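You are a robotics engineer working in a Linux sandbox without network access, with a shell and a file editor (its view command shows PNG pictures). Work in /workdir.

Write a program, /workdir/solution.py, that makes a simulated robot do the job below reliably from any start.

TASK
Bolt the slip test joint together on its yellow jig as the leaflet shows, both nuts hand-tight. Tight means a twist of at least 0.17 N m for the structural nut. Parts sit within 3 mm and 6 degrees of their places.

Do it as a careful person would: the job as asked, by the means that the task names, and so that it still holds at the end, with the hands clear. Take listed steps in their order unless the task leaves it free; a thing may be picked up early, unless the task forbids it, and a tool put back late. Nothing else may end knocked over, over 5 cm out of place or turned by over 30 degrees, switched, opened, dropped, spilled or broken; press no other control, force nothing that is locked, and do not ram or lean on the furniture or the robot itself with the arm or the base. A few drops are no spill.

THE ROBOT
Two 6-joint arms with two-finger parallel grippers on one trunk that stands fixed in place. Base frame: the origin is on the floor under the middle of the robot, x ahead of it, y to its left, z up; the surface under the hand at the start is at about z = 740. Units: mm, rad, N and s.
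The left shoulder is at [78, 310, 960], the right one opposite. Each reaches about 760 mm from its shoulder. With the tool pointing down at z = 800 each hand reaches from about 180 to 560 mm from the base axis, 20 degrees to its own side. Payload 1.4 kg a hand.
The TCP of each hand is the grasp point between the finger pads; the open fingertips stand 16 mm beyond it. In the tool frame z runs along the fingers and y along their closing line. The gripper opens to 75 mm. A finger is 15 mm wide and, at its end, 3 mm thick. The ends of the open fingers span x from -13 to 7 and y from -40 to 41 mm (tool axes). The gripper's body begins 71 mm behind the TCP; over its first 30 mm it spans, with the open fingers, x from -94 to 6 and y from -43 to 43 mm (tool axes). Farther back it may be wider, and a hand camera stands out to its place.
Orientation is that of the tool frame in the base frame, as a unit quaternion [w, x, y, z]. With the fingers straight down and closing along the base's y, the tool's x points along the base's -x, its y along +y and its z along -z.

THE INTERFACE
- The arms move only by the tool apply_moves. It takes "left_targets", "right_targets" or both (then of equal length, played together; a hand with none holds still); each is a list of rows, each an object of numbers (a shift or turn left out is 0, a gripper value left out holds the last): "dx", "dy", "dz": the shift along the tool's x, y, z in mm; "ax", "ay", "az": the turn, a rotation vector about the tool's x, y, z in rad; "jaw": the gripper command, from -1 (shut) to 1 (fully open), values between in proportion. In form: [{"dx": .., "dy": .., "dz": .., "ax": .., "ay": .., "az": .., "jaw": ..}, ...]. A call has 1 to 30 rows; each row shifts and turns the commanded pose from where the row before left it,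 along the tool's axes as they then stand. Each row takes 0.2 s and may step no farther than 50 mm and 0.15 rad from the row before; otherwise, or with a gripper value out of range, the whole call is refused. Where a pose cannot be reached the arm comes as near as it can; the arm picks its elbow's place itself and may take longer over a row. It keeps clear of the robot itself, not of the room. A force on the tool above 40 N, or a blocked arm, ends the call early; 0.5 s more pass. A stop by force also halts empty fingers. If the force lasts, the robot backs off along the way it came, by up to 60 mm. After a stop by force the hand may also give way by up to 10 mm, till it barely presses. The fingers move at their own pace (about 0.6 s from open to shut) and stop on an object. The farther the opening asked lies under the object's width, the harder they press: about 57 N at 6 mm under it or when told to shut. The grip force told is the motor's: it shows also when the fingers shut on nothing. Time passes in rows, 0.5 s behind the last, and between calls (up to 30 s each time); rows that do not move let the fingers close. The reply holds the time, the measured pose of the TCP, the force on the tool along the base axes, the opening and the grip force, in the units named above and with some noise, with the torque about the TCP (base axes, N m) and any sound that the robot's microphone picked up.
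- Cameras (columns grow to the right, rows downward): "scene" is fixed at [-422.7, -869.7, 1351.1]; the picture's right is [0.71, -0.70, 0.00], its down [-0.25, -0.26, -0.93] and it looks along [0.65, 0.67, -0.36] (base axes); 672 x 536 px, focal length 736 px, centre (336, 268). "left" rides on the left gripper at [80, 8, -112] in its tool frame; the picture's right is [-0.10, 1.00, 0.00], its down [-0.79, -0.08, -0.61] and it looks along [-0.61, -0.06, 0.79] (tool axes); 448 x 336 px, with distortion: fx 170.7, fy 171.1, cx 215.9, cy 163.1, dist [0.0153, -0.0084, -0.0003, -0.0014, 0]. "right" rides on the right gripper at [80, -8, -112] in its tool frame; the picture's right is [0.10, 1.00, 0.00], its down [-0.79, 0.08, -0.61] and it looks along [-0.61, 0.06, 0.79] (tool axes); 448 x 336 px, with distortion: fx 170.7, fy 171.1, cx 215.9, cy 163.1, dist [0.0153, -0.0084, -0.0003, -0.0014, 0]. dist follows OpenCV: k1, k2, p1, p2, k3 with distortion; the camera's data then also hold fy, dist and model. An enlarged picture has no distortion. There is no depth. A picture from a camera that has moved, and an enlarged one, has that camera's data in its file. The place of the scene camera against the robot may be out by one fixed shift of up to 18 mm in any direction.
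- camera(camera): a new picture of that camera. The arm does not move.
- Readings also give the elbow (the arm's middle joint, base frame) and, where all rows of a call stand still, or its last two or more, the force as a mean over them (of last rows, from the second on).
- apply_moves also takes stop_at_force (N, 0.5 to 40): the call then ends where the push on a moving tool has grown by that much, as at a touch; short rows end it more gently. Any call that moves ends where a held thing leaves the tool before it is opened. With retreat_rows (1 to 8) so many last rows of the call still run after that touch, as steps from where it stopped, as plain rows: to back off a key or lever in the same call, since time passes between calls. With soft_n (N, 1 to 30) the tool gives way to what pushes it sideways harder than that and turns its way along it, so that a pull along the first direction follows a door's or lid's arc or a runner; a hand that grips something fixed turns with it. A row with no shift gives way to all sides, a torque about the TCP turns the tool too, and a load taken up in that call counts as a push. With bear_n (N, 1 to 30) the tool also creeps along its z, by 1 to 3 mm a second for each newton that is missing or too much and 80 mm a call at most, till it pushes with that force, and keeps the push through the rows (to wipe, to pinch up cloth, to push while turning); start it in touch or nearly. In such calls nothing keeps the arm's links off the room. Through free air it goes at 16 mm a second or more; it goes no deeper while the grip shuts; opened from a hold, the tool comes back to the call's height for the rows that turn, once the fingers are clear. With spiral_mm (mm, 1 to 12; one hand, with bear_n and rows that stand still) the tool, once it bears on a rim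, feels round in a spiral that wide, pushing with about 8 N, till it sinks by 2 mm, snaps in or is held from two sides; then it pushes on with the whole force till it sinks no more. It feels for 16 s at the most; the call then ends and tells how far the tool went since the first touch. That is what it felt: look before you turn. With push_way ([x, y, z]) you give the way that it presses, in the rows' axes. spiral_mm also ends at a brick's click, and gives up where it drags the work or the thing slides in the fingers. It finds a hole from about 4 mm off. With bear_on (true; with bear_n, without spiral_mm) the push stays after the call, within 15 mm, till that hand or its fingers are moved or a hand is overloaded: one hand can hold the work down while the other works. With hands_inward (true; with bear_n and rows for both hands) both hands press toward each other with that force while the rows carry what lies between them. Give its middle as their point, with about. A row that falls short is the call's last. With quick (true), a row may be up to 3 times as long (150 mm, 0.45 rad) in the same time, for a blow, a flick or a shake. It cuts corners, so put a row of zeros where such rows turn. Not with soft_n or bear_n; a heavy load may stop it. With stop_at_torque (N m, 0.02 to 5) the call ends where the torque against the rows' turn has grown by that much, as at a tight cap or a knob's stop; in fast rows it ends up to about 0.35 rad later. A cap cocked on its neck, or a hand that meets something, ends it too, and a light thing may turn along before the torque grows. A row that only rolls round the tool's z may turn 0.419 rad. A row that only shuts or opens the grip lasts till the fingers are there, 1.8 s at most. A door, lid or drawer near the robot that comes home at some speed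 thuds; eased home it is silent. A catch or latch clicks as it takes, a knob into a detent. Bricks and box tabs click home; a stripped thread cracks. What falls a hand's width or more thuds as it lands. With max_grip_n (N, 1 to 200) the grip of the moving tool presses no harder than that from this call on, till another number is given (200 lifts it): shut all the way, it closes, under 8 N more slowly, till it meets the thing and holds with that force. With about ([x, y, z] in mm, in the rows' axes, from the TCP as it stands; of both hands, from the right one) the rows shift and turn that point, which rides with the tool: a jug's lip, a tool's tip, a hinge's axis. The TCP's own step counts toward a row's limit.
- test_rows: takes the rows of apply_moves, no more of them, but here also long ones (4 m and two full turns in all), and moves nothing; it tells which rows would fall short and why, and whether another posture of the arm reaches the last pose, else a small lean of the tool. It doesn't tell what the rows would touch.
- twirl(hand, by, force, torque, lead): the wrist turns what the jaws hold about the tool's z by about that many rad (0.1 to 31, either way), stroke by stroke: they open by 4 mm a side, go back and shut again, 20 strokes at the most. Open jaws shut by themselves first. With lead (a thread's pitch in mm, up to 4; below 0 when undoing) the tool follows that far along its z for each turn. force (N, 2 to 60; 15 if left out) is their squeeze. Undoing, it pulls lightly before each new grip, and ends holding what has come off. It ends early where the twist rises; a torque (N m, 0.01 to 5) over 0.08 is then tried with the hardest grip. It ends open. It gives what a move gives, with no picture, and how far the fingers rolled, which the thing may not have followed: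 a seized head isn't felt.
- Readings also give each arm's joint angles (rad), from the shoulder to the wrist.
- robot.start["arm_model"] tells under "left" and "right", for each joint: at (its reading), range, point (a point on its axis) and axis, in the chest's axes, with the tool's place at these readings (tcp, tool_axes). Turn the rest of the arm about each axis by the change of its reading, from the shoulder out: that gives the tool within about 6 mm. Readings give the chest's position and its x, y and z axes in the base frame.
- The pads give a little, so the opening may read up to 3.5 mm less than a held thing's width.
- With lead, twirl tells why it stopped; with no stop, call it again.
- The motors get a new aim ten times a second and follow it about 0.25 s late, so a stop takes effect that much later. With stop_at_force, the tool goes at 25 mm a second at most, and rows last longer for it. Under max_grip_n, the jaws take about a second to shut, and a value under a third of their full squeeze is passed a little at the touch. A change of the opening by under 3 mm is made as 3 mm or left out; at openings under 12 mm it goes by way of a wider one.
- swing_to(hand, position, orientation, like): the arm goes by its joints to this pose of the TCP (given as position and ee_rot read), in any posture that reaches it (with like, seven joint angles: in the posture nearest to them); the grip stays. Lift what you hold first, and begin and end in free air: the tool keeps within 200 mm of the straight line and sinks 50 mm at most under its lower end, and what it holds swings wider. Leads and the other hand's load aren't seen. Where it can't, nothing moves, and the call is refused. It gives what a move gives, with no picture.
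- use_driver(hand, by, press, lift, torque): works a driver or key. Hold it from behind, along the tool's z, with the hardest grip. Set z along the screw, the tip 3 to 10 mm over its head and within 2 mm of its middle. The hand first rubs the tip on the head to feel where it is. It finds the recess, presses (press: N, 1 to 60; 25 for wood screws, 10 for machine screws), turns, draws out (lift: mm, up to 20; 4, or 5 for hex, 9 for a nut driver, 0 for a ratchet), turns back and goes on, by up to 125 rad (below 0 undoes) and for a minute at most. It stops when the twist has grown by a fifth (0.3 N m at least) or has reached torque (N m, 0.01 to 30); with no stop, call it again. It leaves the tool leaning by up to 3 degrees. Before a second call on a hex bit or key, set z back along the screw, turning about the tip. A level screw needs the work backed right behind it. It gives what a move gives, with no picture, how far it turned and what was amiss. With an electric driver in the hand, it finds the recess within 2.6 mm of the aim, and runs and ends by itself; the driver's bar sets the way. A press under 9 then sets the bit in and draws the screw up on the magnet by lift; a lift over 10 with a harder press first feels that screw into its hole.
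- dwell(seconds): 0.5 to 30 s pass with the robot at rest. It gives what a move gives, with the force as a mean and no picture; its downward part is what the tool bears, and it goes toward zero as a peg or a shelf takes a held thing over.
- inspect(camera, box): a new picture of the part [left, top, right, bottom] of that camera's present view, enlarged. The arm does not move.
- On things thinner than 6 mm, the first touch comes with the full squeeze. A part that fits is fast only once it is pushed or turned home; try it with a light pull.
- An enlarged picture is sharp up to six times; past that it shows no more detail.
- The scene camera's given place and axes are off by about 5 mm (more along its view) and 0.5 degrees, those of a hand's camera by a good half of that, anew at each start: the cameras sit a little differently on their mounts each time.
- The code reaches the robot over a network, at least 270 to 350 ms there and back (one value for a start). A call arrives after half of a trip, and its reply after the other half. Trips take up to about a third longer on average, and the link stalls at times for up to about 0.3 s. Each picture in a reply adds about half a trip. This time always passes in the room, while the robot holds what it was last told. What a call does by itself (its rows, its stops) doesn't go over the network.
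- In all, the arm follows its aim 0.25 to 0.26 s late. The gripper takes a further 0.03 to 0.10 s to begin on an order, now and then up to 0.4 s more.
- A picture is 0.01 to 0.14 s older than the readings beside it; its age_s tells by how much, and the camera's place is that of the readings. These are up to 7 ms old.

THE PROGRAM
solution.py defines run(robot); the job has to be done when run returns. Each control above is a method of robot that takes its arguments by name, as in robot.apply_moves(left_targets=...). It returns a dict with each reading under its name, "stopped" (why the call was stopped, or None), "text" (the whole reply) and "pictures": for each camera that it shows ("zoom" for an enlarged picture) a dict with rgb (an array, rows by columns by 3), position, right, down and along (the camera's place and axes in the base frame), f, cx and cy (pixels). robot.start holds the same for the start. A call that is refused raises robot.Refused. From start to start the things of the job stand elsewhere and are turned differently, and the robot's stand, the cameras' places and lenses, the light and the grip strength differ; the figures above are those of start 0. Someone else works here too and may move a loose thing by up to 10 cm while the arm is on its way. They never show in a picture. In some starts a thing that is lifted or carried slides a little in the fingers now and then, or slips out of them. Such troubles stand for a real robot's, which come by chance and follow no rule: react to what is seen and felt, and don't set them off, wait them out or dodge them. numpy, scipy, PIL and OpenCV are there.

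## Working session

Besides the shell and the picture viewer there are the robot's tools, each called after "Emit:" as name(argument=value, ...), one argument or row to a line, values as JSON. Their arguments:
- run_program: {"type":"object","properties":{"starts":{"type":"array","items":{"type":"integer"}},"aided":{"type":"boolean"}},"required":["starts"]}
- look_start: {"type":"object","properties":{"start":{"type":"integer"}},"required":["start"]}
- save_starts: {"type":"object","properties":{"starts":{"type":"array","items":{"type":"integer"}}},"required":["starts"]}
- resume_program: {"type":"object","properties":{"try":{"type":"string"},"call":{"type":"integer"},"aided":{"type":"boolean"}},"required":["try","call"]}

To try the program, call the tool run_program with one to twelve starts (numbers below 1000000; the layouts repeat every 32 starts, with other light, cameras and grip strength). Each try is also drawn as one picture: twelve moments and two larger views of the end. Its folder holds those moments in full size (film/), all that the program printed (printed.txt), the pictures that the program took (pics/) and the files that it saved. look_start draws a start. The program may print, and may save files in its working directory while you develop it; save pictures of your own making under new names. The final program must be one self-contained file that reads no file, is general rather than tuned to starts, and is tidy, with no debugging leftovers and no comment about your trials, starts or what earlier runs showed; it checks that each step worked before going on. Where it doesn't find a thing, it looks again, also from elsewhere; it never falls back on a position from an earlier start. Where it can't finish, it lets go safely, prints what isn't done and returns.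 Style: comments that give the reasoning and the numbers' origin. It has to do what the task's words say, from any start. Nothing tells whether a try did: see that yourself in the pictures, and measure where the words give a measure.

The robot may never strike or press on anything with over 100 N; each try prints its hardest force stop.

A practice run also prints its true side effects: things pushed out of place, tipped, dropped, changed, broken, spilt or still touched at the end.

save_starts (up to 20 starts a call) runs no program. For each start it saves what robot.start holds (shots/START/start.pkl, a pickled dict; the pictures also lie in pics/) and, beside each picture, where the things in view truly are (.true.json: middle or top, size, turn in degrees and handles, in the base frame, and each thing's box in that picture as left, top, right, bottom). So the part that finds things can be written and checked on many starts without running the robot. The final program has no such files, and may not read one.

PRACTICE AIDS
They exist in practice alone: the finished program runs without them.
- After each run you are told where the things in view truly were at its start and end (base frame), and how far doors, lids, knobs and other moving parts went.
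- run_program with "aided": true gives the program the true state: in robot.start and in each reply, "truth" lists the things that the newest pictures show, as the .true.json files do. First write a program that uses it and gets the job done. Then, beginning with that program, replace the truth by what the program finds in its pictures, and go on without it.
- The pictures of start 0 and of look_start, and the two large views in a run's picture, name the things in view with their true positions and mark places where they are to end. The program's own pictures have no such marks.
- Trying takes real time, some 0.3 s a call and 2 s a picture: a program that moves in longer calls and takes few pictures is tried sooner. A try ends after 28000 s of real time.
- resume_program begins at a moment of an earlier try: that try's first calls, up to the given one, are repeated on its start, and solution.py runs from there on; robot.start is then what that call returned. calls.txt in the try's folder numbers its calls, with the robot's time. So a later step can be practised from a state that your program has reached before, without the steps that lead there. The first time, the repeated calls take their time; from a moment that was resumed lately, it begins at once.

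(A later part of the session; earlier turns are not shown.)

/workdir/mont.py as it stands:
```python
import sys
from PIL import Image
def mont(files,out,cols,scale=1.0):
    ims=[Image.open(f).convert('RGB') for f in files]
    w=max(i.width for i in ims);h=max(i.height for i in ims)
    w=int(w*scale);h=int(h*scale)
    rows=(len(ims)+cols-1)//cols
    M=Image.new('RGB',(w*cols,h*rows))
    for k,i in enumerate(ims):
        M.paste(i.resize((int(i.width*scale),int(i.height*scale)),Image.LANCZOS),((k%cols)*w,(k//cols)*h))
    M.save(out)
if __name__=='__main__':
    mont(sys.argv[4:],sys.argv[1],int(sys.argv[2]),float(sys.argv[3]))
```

View /workdir/v/a.png

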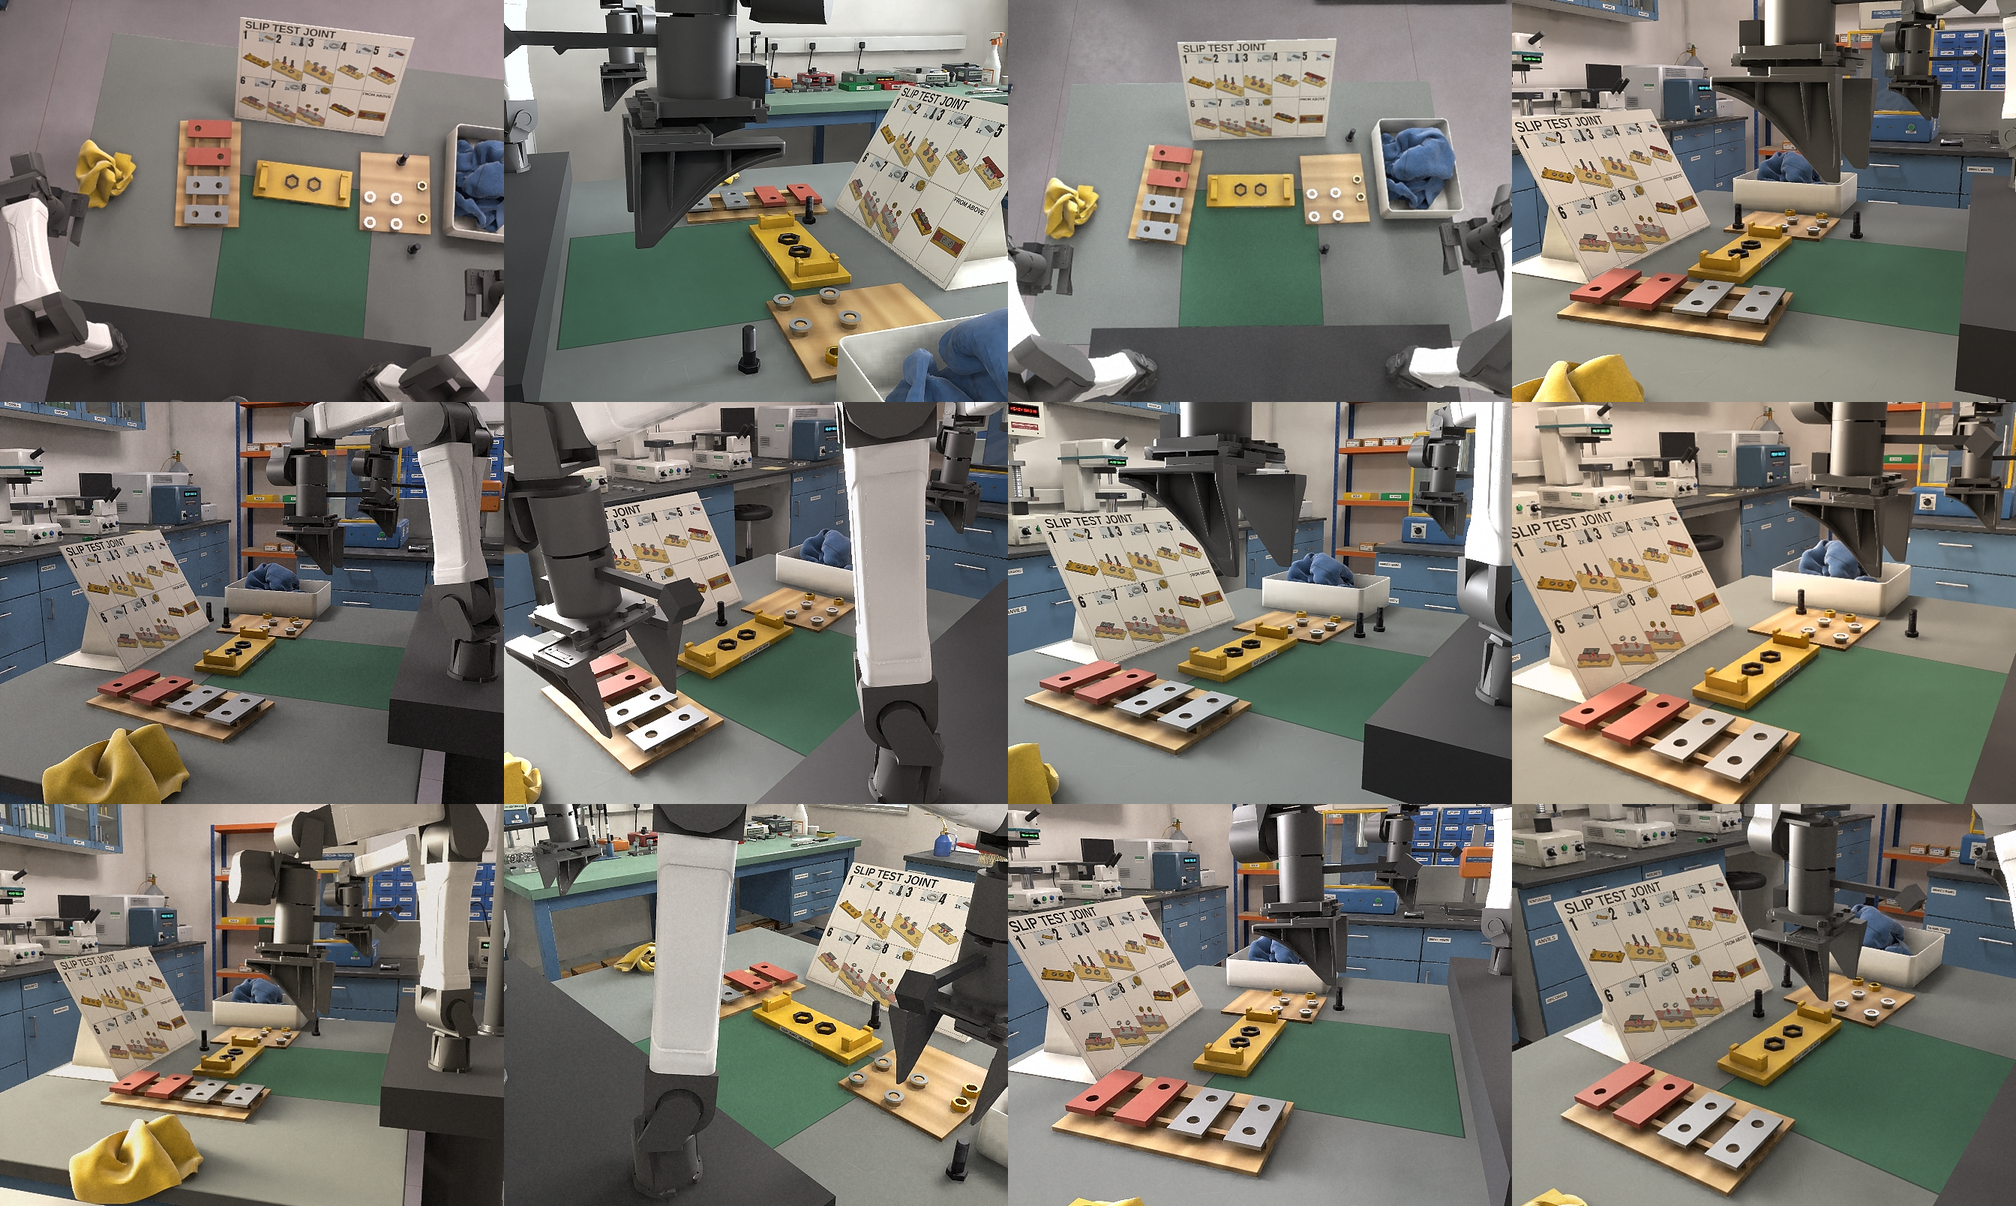

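View /workdir/v/b.png

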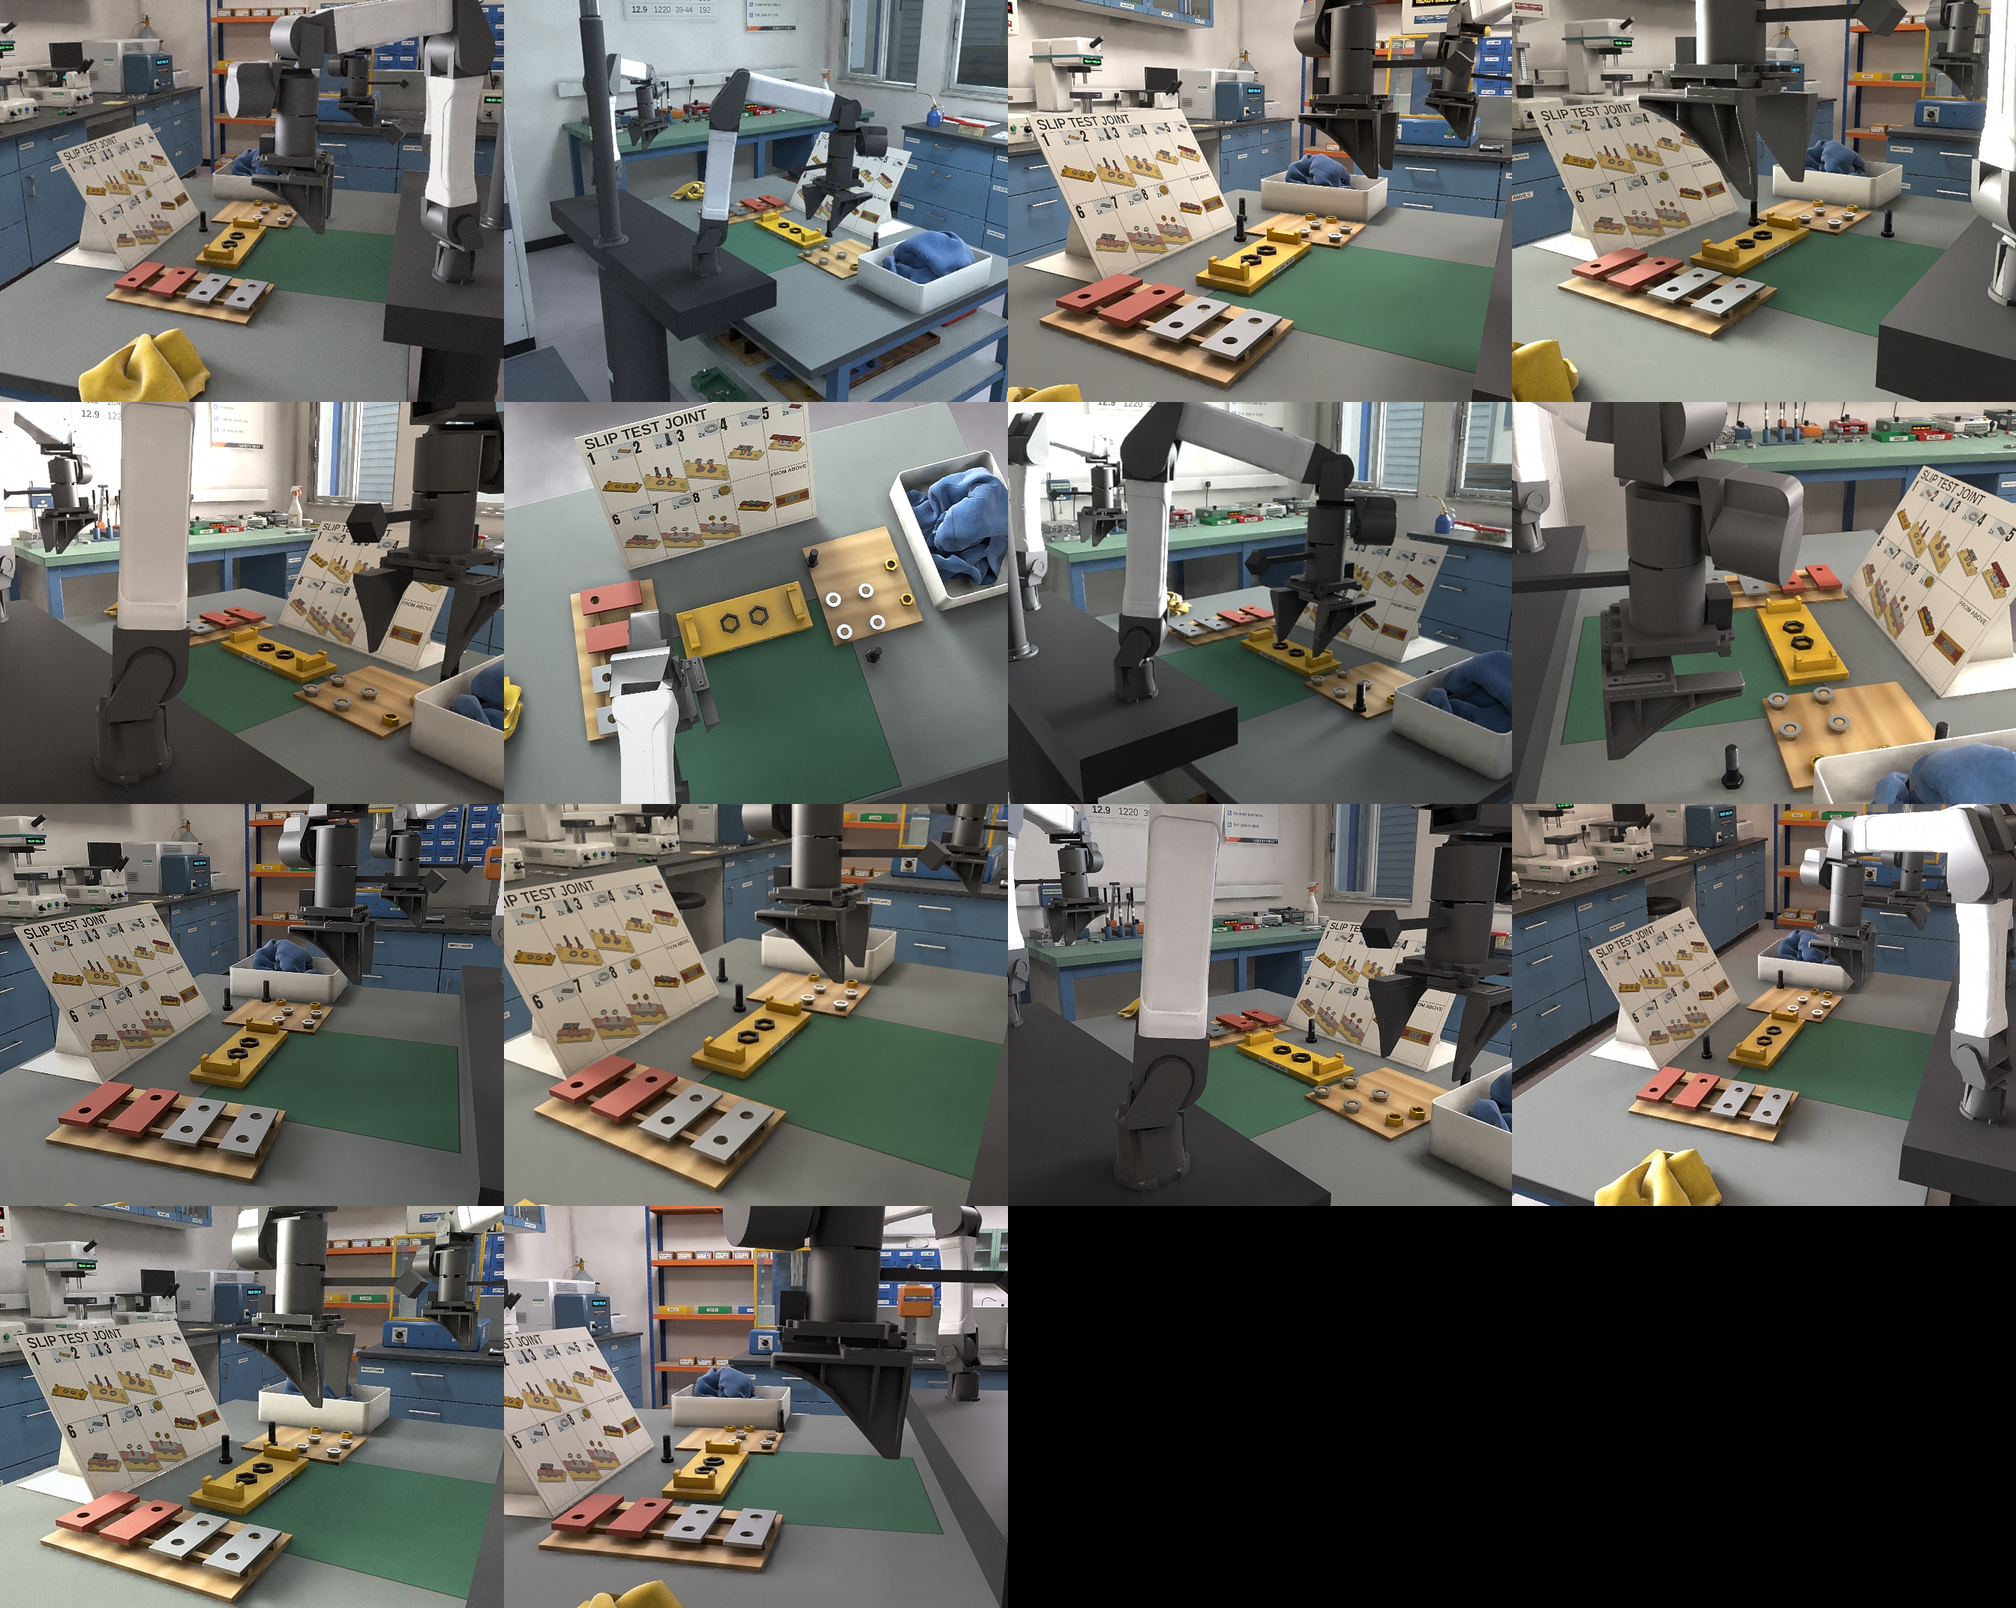

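```bash
cd /workdir; cat > solution.py <<'E'
import numpy as np
from PIL import Image
def run(robot):
    boxes=[(10,120,170,248),(120,120,280,248),(50,230,210,358),(160,200,320,328),(230,280,410,400),(310,325,380,380-25+20),(370,260,480,330),(40,340,380,510)]
    for i,b in enumerate(boxes):
        r=robot.inspect(camera='scene',box=list(b))
        p=r['pictures']['zoom']
        print(p['rgb'].shape,{k:v for k,v in p.items() if k!='rgb'})
        Image.fromarray(p['rgb']).save(f'z{i}.png')
    print(r['text'])
    print([m for m in dir(robot) if not m.startswith('_')])
E
```

```text
(no output)
```

Emit:
run_program(
  starts=[1],
  aided=true,
)

```text
start 1: the program ran to its end; ended at 6 s after 8 calls; force stops 0; side effects: none; picture: runs/003_start1/film.png
truly, at the start (base frame, mm): cover plate middle [435.0, 296.0, 761.0], turned -92.0 degrees; cover plate middle [515.0, 294.0, 761.0], turned -92.0 degrees; pull plate middle [595.0, 291.0, 763.0], turned 88.0 degrees; pull plate middle [675.0, 289.0, 763.0], turned -92.0 degrees; structural bolt middle [759.0, -212.0, 768.0], turned -128.0 degrees; hardened washer middle [461.0, -137.0, 760.0], turned -87.0 degrees; hardened washer middle [531.0, -133.0, 760.0], turned -87.0 degrees; structural bolt middle [724.0, -293.0, 768.0], turned -174.0 degrees; hardened washer middle [464.0, -207.0, 760.0], turned -87.0 degrees; hardened washer middle [534.0, -203.0, 760.0], turned -87.0 degrees; structural nut middle [497.0, -283.0, 754.0], turned 80.0 degrees; structural nut middle [581.0, -280.0, 754.0], turned -74.0 degrees; plate board middle [555.0, 293.0, 749.0], turned -92.0 degrees; slip joint jig middle [550.0, 50.0, 762.0], turned -90.0 degrees; blue t-shirt middle [611.0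, -434.0, 790.0], its own corners (two of the hem, then the upper outer ends) [[653.0, -338.0, 746.0], [635.0, -368.0, 745.0], [571.0, -337.0, 774.0], [585.0, -339.0, 748.0]], the middle of its top edge [590.0, -490.0, 825.0], 12% lying open; laundry tub middle [605.0, -438.0, 780.0], turned -90.0 degrees
truly, at the end (base frame, mm): cover plate middle [435.0, 296.0, 761.0], turned -92.0 degrees; cover plate middle [515.0, 294.0, 761.0], turned -92.0 degrees; pull plate middle [595.0, 291.0, 763.0], turned 88.0 degrees; pull plate middle [675.0, 289.0, 763.0], turned -92.0 degrees; structural bolt middle [759.0, -212.0, 768.0], turned -128.0 degrees; hardened washer middle [461.0, -137.0, 760.0], turned -87.0 degrees; hardened washer middle [531.0, -133.0, 760.0], turned -87.0 degrees; structural bolt middle [724.0, -293.0, 768.0], turned -174.0 degrees; hardened washer middle [464.0, -207.0, 760.0], turned -87.0 degrees; hardened washer middle [534.0, -203.0, 760.0], turned -87.0 degrees; structural nut middle [497.0, -283.0, 754.0], turned 80.0 degrees; structural nut middle [581.0, -280.0, 754.0], turned -74.0 degrees; plate board middle [555.0, 293.0, 749.0], turned -92.0 degrees; slip joint jig middle [550.0, 50.0, 762.0], turned -90.0 degrees; blue t-shirt middle [611.0, -434.0, 790.0], its own corners (two of the hem, then the upper outer ends) [[653.0, -338.0, 746.0], [635.0, -368.0, 745.0], [571.0, -337.0, 774.0], [585.0, -339.0, 748.0]], the middle of its top edge [590.0, -490.0, 825.0], 12% lying open; laundry tub middle [605.0, -438.0, 780.0], turned -90.0 degrees
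(536, 672, 3) {'position': array([ 127.5,  773.9, 1101.5]), 'right': array([-0.8688, -0.4951,  0.    ]), 'down': array([-0.1379,  0.242 , -0.9604]), 'along': array([ 0.4755, -0.8344, -0.2785]), 'f': 2881.8, 'cx': 1366.1, 'cy': 619.8, 'age_s': 0.119}
(536, 672, 3) {'position': array([ 127.5,  773.9, 1101.5]), 'right': array([-0.8688, -0.4951,  0.    ]), 'down': array([-0.1379,  0.242 , -0.9604]), 'along': array([ 0.4755, -0.8344, -0.2785]), 'f': 2881.8, 'cx': 905.5, 'cy': 619.8, 'age_s': 0.115}
(536, 672, 3) {'position': array([ 127.5,  773.9, 1101.5]), 'right': array([-0.8688, -0.4951,  0.    ]), 'down': array([-0.1379,  0.242 , -0.9604]), 'along': array([ 0.4755, -0.8344, -0.2785]), 'f': 2881.8, 'cx': 1198.6, 'cy': 159.1, 'age_s': 0.097}
(536, 672, 3) {'position': array([ 127.5,  773.9, 1101.5]), 'right': array([-0.8688, -0.4951,  0.    ]), 'down': array([-0.1379,  0.242 , -0.9604]), 'along': array([ 0.4755, -0.8344, -0.2785]), 'f': 2881.8, 'cx': 738.0, 'cy': 284.8, 'age_s': 0.116}
(536, 672, 3) {'position': array([ 127.5,  773.9, 1101.5]), 'right': array([-0.8688, -0.4951,  0.    ]), 'down': array([-0.1379,  0.242 , -0.9604]), 'along': array([ 0.4755, -0.8344, -0.2785]), 'f': 2569.2, 'cx': 395.7, 'cy': -0.8, 'age_s': 0.111}
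(536, 672, 3) {'position': array([ 127.5,  773.9, 1101.5]), 'right': array([-0.8688, -0.4951,  0.    ]), 'down': array([-0.1379,  0.242 , -0.9604]), 'along': array([ 0.4755, -0.8344, -0.2785]), 'f': 6606.6, 'cx': 249.6, 'cy': -519.2, 'age_s': 0.114}
(536, 672, 3) {'position': array([ 127.5,  773.9, 1101.5]), 'right': array([-0.8688, -0.4951,  0.    ]), 'down': array([-0.1379,  0.242 , -0.9604]), 'along': array([ 0.4755, -0.8344, -0.2785]), 'f': 4204.2, 'cx': -207.7, 'cy': 103.1, 'age_s': 0.109}
(536, 672, 3) {'position': array([ 127.5,  773.9, 1101.5]), 'right': array([-0.8688, -0.4951,  0.    ]), 'down': array([-0.1379,  0.242 , -0.9604]), 'along': array([ 0.4755, -0.8344, -0.2785]), 'f': 1360.2, 'cx': 585.0, 'cy': 6.3, 'age_s': 0.112}
1.98 times; it has an f, cx and cy of its own
['Refused', 'start']
```

```bash
cd /workdir; ls runs/003_start1 runs/003_start1/*/ | head -60; cat runs/003_start1/calls.txt; R=runs/003_start1; python3 mont.py v/a.png 2 1 $R/z{0,1,2,3}.png; python3 mont.py v/b.png 2 1 $R/z{4,5,6,7}.png
```

```text
runs/003_start1:
calls.txt
film
film.png
pics
printed.txt
solution.py
z0.png
z1.png
z2.png
z3.png
z4.png
z5.png
z6.png
z7.png

runs/003_start1/film/:
00_0s.png
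01_0s.png
02_0s.png
03_6s.png
04_6s.png
05_6s.png
06_6s.png
07_6s.png
08_6s.png
09_6s.png
10_6s.png
11_6s.png

runs/003_start1/pics/:
000_left.json
000_left.png
000_right.json
000_right.png
000_scene.json
000_scene.png
001_zoom.json
001_zoom.png
002_zoom.json
002_zoom.png
003_zoom.json
003_zoom.png
004_zoom.json
004_zoom.png
005_zoom.json
005_zoom.png
006_zoom.json
006_zoom.png
007_zoom.json
007_zoom.png
008_zoom.json
008_zoom.png
1 0.2 s inspect
2 1.0 s inspect
3 1.8 s inspect
4 2.5 s inspect
5 3.3 s inspect
6 4.1 s inspect
7 4.9 s inspect
8 5.7 s inspect
```

View /workdir/v/a.png

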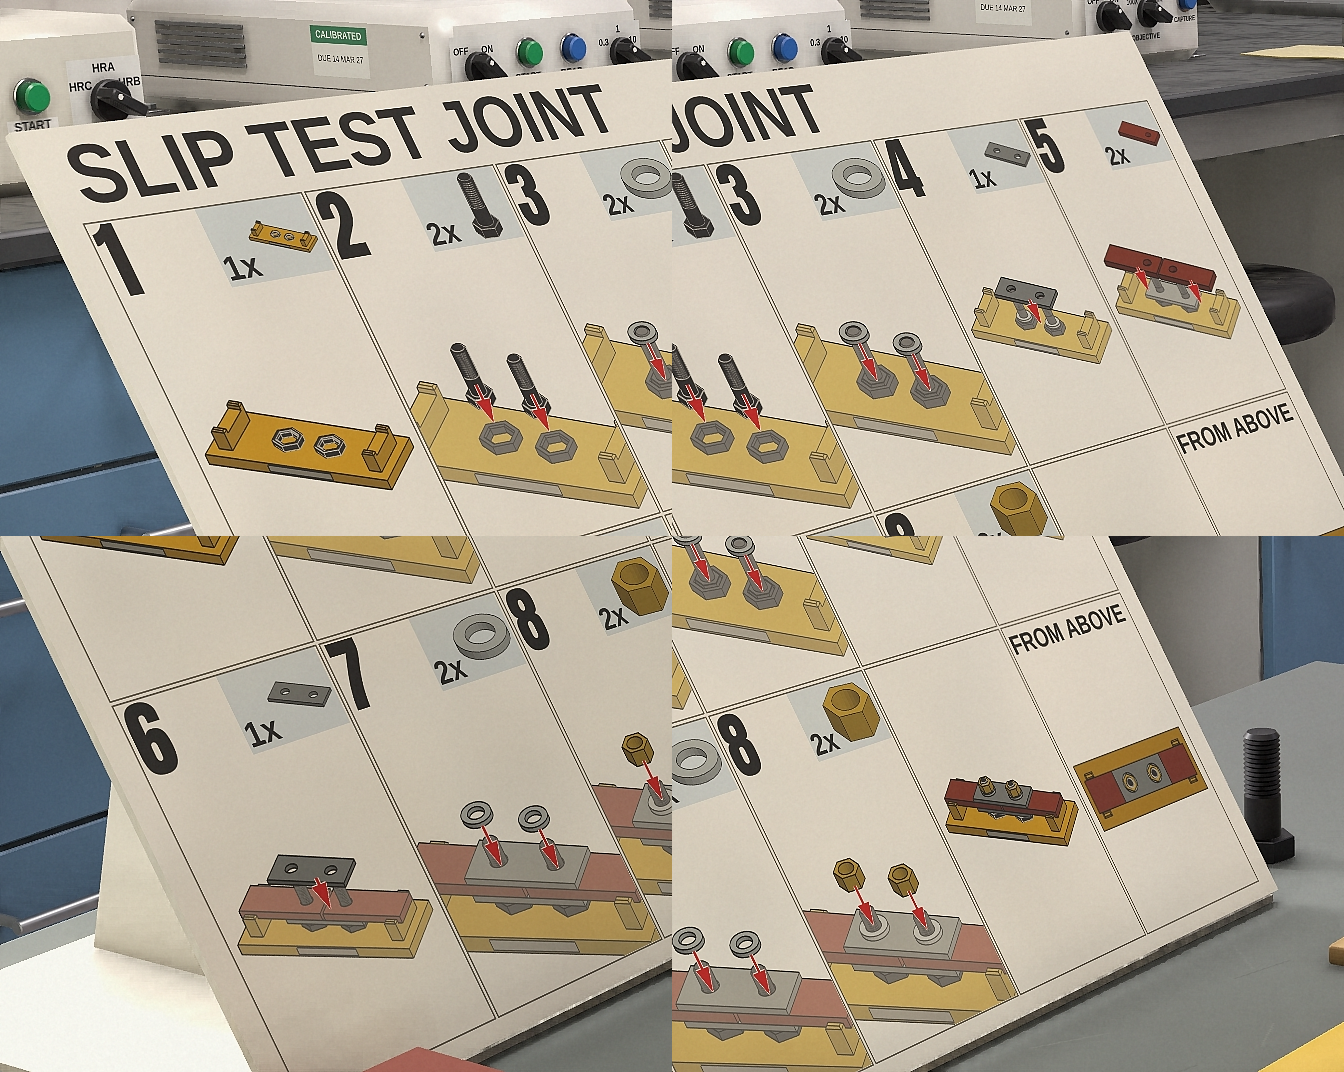

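View /workdir/v/b.png

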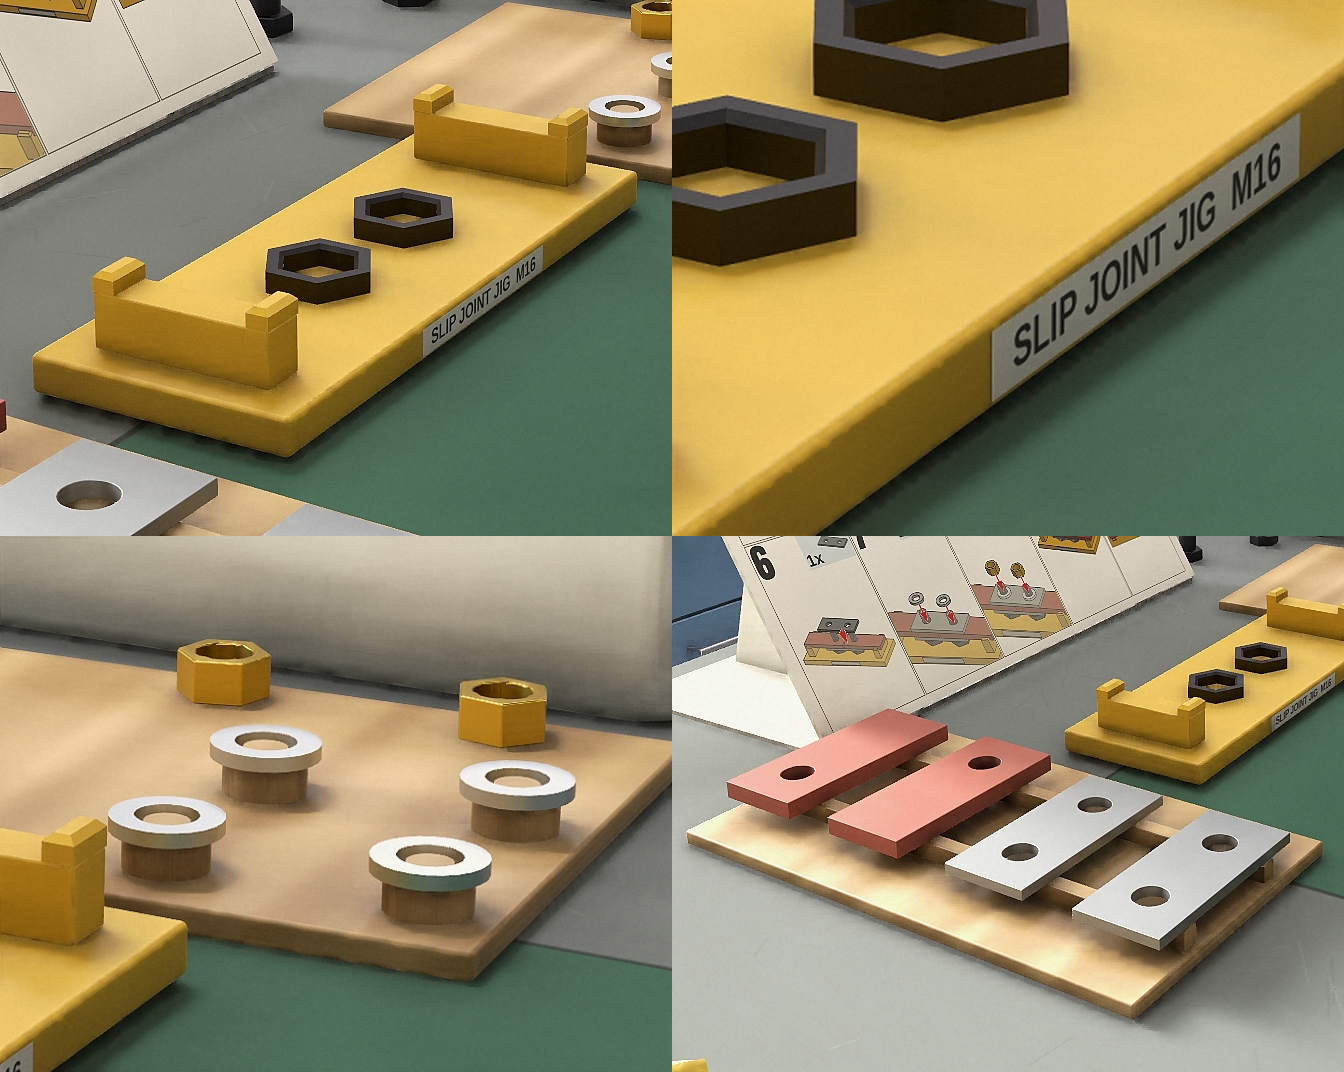

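```bash
cd /workdir
cat > lib0.py <<'E'
import numpy as np, pickle, time
from scipy.spatial.transform import Rotation as Rot
def q2R(q): return Rot.from_quat([q[1],q[2],q[3],q[0]]).as_matrix()
def R2q(R):
    x,y,z,w=Rot.from_matrix(R).as_quat(); return [float(w),float(x),float(y),float(z)]
def rv(v): return Rot.from_rotvec(v).as_matrix()
DOWN=np.diag([-1.,1.,-1.])
def tool_R(az,tilt,roll=0.):
    return rv([0,0,az])@rv([0,-tilt,0])@DOWN@rv([0,0,roll])
class Kin:
    def __init__(s,start,hand):
        m=start['arm_model'][hand]; I=[0,1,3,4,5,6]
        s.at=np.array(m['at'])[I]; s.axis=np.array(m['axis'])[I]; s.axis/=np.linalg.norm(s.axis,axis=1)[:,None]
        c=np.array(start['chest position'])
        s.point=np.array(m['point'])[I]+c; s.range=np.array(m['range'])[I]
        s.tcp=np.array(m['tcp'])+c; s.R=Rot.from_matrix(np.array(m['tool_axes']).T).as_matrix()
    def fk(s,q,jac=False):
        R=np.eye(3);t=np.zeros(3);A=[];P=[]
        for a,p,d in zip(s.axis,s.point,np.array(q)-s.at):
            A.append(R@a);P.append(R@p+t)
            r=rv(a*d); t=t+R@(p-r@p); R=R@r
        p=R@s.tcp+t; Rt=R@s.R
        if not jac: return p,Rt
        A=np.array(A);P=np.array(P)
        return p,Rt,np.vstack([np.cross(A,p-P).T,A.T]),P
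    def ik(s,p,R,q0=None):
        q=np.array(s.at if q0 is None else q0,float)
        for i in range(100):
            pp,RR,J,_=s.fk(q,True)
            e=np.r_[p-pp,200*Rot.from_matrix(R@RR.T).as_rotvec()]
            if np.linalg.norm(e)<.02:break
            J=J.copy();J[3:]*=200
            dq=J.T@np.linalg.solve(J@J.T+25*np.eye(6),e)
            dq*=min(1,.3/np.abs(dq).max())
            q=np.clip(q+dq,s.range[:,0],s.range[:,1]); q[2]=max(q[2],.26)
        return q,np.linalg.norm(e)
E
python3 - <<'E'
from lib0 import *
d=pickle.load(open('shots/0/start.pkl','rb'))
k=Kin(d,'right')
print(k.fk(k.at))
for r in [400,450,490,520,550,580,610,640,670,700,730,750]:
    out=[]
    for tilt in range(0,80,10):
        q,e=k.ik(np.array([60+r,-300,790.]),tool_R(0,np.radians(tilt)))
        out.append('%5.2f'%q[2] if e<.1 else '  -  ')
    print(r,out)
E
```

```text
(array([ 247.9, -482.4,  962.9]), array([[-0.99996797,  0.00738397, -0.00308874],
       [ 0.007416  ,  0.99991749, -0.01048903],
       [ 0.00301103, -0.0105116 , -0.99994022]]))
400 [' 1.41', ' 1.68', ' 1.91', ' 2.12', ' 2.31', ' 2.48', ' 2.61', ' 2.69']
450 [' 1.00', ' 1.36', ' 1.64', ' 1.88', ' 2.08', ' 2.26', ' 2.40', ' 2.49']
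490 ['  -  ', ' 1.02', ' 1.38', ' 1.65', ' 1.88', ' 2.07', ' 2.22', ' 2.31']
520 ['  -  ', ' 0.62', ' 1.14', ' 1.47', ' 1.72', ' 1.92', ' 2.07', ' 2.18']
550 ['  -  ', '  -  ', ' 0.83', ' 1.25', ' 1.54', ' 1.76', ' 1.92', ' 2.03']
580 ['  -  ', '  -  ', '  -  ', ' 0.98', ' 1.33', ' 1.58', ' 1.76', ' 1.88']
610 ['  -  ', '  -  ', '  -  ', ' 0.51', ' 1.08', ' 1.38', ' 1.58', ' 1.72']
640 ['  -  ', '  -  ', '  -  ', '  -  ', ' 0.73', ' 1.14', ' 1.38', ' 1.54']
670 ['  -  ', '  -  ', '  -  ', '  -  ', '  -  ', ' 0.82', ' 1.15', ' 1.33']
700 ['  -  ', '  -  ', '  -  ', '  -  ', '  -  ', '  -  ', ' 0.83', ' 1.08']
730 ['  -  ', '  -  ', '  -  ', '  -  ', '  -  ', '  -  ', '  -  ', ' 0.72']
750 ['  -  ', '  -  ', '  -  ', '  -  ', '  -  ', '  -  ', '  -  ', '  -  ']
```

```bash
cd /workdir; cat >> lib0.py <<'E'
LOG=[]
def log(tag,r):
    LOG.append((tag,r))
def savelog():
    pickle.dump(LOG,open('log.pkl','wb'))
class Arm:
    def __init__(s,robot,hand):
        s.robot=robot;s.hand=hand;s.k=Kin(robot.start,hand)
        s.read(robot.start); s.cp=s.p.copy(); s.cR=s.R.copy()
    def read(s,r):
        h=s.hand
        s.p=np.array(r[h+'_position']);s.R=q2R(r[h+'_ee_rot']);s.q=np.array(r[h+'_joint angles'])[[0,1,3,4,5,6]]
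        s.F=np.array(r[h+'_contact_force']);s.w=r[h+'_gripper_width'];s.T=np.array(r[h+'_torque'])
    def rows(s,p,R,step=30,astep=.12,hold=0):
        d=p-s.cp; a=Rot.from_matrix(s.cR.T@R).as_rotvec()
        n=int(max(1,np.ceil(np.linalg.norm(d)/step),np.ceil(np.linalg.norm(a)/astep)))
        rows=[];Rc=s.cR
        for i in range(n):
            t=Rc.T@d/n
            rows.append(dict(dx=t[0],dy=t[1],dz=t[2],ax=a[0]/n,ay=a[1]/n,az=a[2]/n)); Rc=Rc@rv(a/n)
        return [{k:float(v) for k,v in r.items()} for r in rows]+[dict(dx=0.)]*hold
    def go(s,p,R=None,step=30,astep=.12,hold=0,jaw=None,**kw):
        p=np.array(p,float);R=s.cR if R is None else R
        rows=[dict(r) for r in s.rows(p,R,step,astep,hold)]
        if jaw is not None: rows[0]['jaw']=jaw
        t=time.time()
        r=s.robot.apply_moves(**{s.hand+'_targets':rows},**kw)
        s.cp=p;s.cR=R;s.read(r)
        print(s.hand,'t%.1f'%r['time_s'],'cmd',p.round(1),'err',(s.p-p).round(1),'rot',np.degrees(Rot.from_matrix(s.R@R.T).as_rotvec()).round(1),'F',s.F,'T',s.T,'w',s.w,r['stopped'],list(r.get('pictures',{})),'%.1fs'%(time.time()-t))
        log('move',dict(r,cp=p,cR=R,hand=s.hand))
        return r
    def az(s,p): return np.arctan2(p[1]-s.k.point[0][1],p[0]-s.k.point[0][0])
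    def pic(s,tag,box=None,cam=None):
        t=time.time()
        cam=cam or s.hand
        r=s.robot.camera(camera=cam) if box is None else s.robot.inspect(camera=cam,box=list(box))
        log(tag,r); print('pic',tag,'%.1fs'%(time.time()-t))
        return r
E
cat > solution.py <<'E'
import sys; sys.path.insert(0,'/workdir')
from lib0 import *
def run(robot):
    R=Arm(robot,'right');L=Arm(robot,'left')
    r=R.go(R.cp,hold=2); print(r['text']); print(r.keys())
    R.go(R.cp,hold=2)
    R.go(R.cp+[0,0,-20],hold=2)
    R.go(R.cp,hold=2)
    R.go(R.cp,hold=2)
    R.go(R.cp+[0,0,20],hold=2)
    R.go(R.cp,hold=2)
    p=np.array([420,-100,960.]);R.go(p,tool_R(R.az(p),0),hold=2)
    R.go(R.cp,hold=2)
    r=R.pic('a');print(r['text'],r.keys())
    p=np.array([550,20,850.]);R.go(p,tool_R(R.az(p),.6),hold=2)
    R.go(R.cp,hold=2)
    R.pic('b');r=R.pic('bz',[136,90,316,225]);print(r['text'])
    for d in [(1,0,0),(1,0,0),(1,0,0),(-1,0,0),(-1,0,0),(-1,0,0),(0,1,0),(0,1,0),(0,1,0),(0,-1,0),(0,-1,0),(0,-1,0),(0,0,1),(0,0,1),(0,0,1),(0,0,-1),(0,0,-1),(0,0,-1)]:
        R.go(R.cp+2*np.array(d),hold=1)
    L.pic('c');L.pic('s',cam='scene')
    savelog()
E
```

```text
(no output)
```

Emit:
run_program(
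  starts=[1],
  aided=true,
)

```text
start 1: the program ran to its end; ended at 45 s after 34 calls; force stops 0; side effects: none; picture: runs/004_start1/film.png
truly, at the start (base frame, mm): cover plate middle [435.0, 296.0, 761.0], turned -92.0 degrees; cover plate middle [515.0, 294.0, 761.0], turned -92.0 degrees; pull plate middle [595.0, 291.0, 763.0], turned 88.0 degrees; pull plate middle [675.0, 289.0, 763.0], turned -92.0 degrees; structural bolt middle [759.0, -212.0, 768.0], turned -128.0 degrees; hardened washer middle [461.0, -137.0, 760.0], turned -87.0 degrees; hardened washer middle [531.0, -133.0, 760.0], turned -87.0 degrees; structural bolt middle [724.0, -293.0, 768.0], turned -174.0 degrees; hardened washer middle [464.0, -207.0, 760.0], turned -87.0 degrees; hardened washer middle [534.0, -203.0, 760.0], turned -87.0 degrees; structural nut middle [497.0, -283.0, 754.0], turned 80.0 degrees; structural nut middle [581.0, -280.0, 754.0], turned -74.0 degrees; plate board middle [555.0, 293.0, 749.0], turned -92.0 degrees; slip joint jig middle [550.0, 50.0, 762.0], turned -90.0 degrees; blue t-shirt middle [611.0, -434.0, 790.0], its own corners (two of the hem, then the upper outer ends) [[653.0, -338.0, 746.0], [635.0, -368.0, 745.0], [571.0, -337.0, 774.0], [585.0, -339.0, 748.0]], the middle of its top edge [590.0, -490.0, 825.0], 12% lying open; laundry tub middle [605.0, -438.0, 780.0], turned -90.0 degrees
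truly, at the end (base frame, mm): cover plate middle [435.0, 296.0, 761.0], turned -92.0 degrees; cover plate middle [515.0, 294.0, 761.0], turned -92.0 degrees; pull plate middle [595.0, 291.0, 763.0], turned 88.0 degrees; pull plate middle [675.0, 289.0, 763.0], turned -92.0 degrees; structural bolt middle [759.0, -212.0, 768.0], turned -128.0 degrees; hardened washer middle [461.0, -137.0, 760.0], turned -87.0 degrees; hardened washer middle [531.0, -133.0, 760.0], turned -87.0 degrees; structural bolt middle [724.0, -293.0, 768.0], turned -174.0 degrees; hardened washer middle [464.0, -207.0, 760.0], turned -87.0 degrees; hardened washer middle [534.0, -203.0, 760.0], turned -87.0 degrees; structural nut middle [497.0, -283.0, 754.0], turned 80.0 degrees; structural nut middle [581.0, -280.0, 754.0], turned -74.0 degrees; slip joint jig middle [550.0, 50.0, 762.0], turned -90.0 degrees; bolt board middle [554.0, -202.0, 750.0], turned -87.0 degrees; slip joint leaflet middle [815.0, 50.0, 873.0], turned -90.0 degrees; plate board middle [555.0, 293.0, 749.0], turned -92.0 degrees
1.9s
pic bz 1.4s
2.48 times; it has an f, cx and cy of its own
right t22.2 cmd [552.  20. 850.] err [-0.9 -0.5  1.6] rot [ 0.4 -0.1  0.1] F [-7.7 -4.9  0.2] T [ 0.07 -0.01 -0.04] w 75.0 None [] 2.4s
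right t23.4 cmd [554.  20. 850.] err [0.1 0.  2.1] rot [ 0.4 -0.2 -0.1] F [-8.1 -5.4 -0.2] T [ 0.06 -0.01 -0.02] w 75.0 None [] 2.3s
right t24.7 cmd [556.  20. 850.] err [-1.3  0.4  1.7] rot [ 0.4 -0.2 -0.1] F [-7.2 -4.3 -0.4] T [ 0.06 -0.03 -0.05] w 75.0 None [] 2.2s
right t26.0 cmd [554.  20. 850.] err [-0.8  0.3  0.5] rot [ 0.3 -0.   0.1] F [2.9 1.8 0.1] T [ 0.04 -0.03  0.  ] w 75.0 None [] 1.7s
right t27.2 cmd [552.  20. 850.] err [-1.8 -0.7 -2.2] rot [0.1 0.4 0. ] F [ 7.2  5.4 -1. ] T [0.   0.06 0.03] w 75.0 None [] 2.0s
right t28.4 cmd [550.  20. 850.] err [-1.9 -0.1 -2.8] rot [-0.1  0.4  0.2] F [ 7.8  4.6 -0.4] T [-0.03  0.05 -0.01] w 75.0 None [] 1.6s
right t29.6 cmd [550.  22. 850.] err [-1.3  0.1 -1.2] rot [0.1 0.1 0.3] F [-3.9 -3.8 -0.7] T [0.03 0.04 0.04] w 75.0 None [] 1.9s
right t30.9 cmd [550.  24. 850.] err [-0.6  0.6  0.9] rot [ 0.2 -0.2  0.4] F [-5.9 -5.3  0.2] T [0.05 0.01 0.05] w 75.0 None [] 1.3s
right t32.2 cmd [550.  26. 850.] err [-0.5  0.2  1.7] rot [ 0.2 -0.2  0.4] F [-6.8 -5.8 -0.7] T [ 0.03 -0.04  0.04] w 75.0 None [] 1.3s
right t33.4 cmd [550.  24. 850.] err [0.  1.4 1.7] rot [ 0.2 -0.3  0.3] F [-1.7 -1.4  0.1] T [ 0.04 -0.03  0.02] w 75.0 None [] 1.9s
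right t34.7 cmd [550.  22. 850.] err [-1.8 -0.2 -2.2] rot [-0.2  0.2  0.2] F [ 4.2  2.3 -0.8] T [-0.01  0.02  0.02] w 75.0 None [] 1.1s
right t35.9 cmd [550.  20. 850.] err [-1.3 -0.7 -2.2] rot [-0.2  0.3 -0.1] F [ 7.3  5.4 -0.9] T [-0.01  0.06 -0.02] w 75.0 None [] 1.1s
right t37.1 cmd [550.  20. 852.] err [-1.2 -0.8 -3.1] rot [-0.1  0.2 -0. ] F [ 3.3  2.3 -1.5] T [ 0.01 -0.01  0.  ] w 75.0 None [] 1.2s
right t38.4 cmd [550.  20. 854.] err [-0.2  0.  -2.5] rot [-0.   0.  -0.1] F [ 1.1  0.4 -2.1] T [ 0.01 -0.04  0.01] w 75.0 None [] 1.4s
right t39.7 cmd [550.  20. 856.] err [ 0.   0.4 -2.5] rot [-0.   0.  -0.1] F [-0.3  0.  -2.2] T [ 0.05 -0.04  0.02] w 75.0 None [] 1.8s
right t41.0 cmd [550.  20. 854.] err [-0.1  0.4 -0.8] rot [-0.   0.  -0.1] F [ 3.7  3.9 -0.6] T [0.01 0.01 0.01] w 75.0 None [] 1.3s
right t42.2 cmd [550.  20. 852.] err [-1.   0.5 -0.2] rot [-0.1  0.1 -0. ] F [4.1 2.3 0.1] T [ 0.01  0.06 -0.01] w 75.0 None [] 1.4s
right t43.5 cmd [550.  20. 850.] err [-0.8  0.2  0.4] rot [-0.1  0.1 -0. ] F [2.8 2.3 1.1] T [-0.05  0.07 -0.01] w 75.0 None [] 1.2s
pic c 1.4s
pic s 1.5s
```

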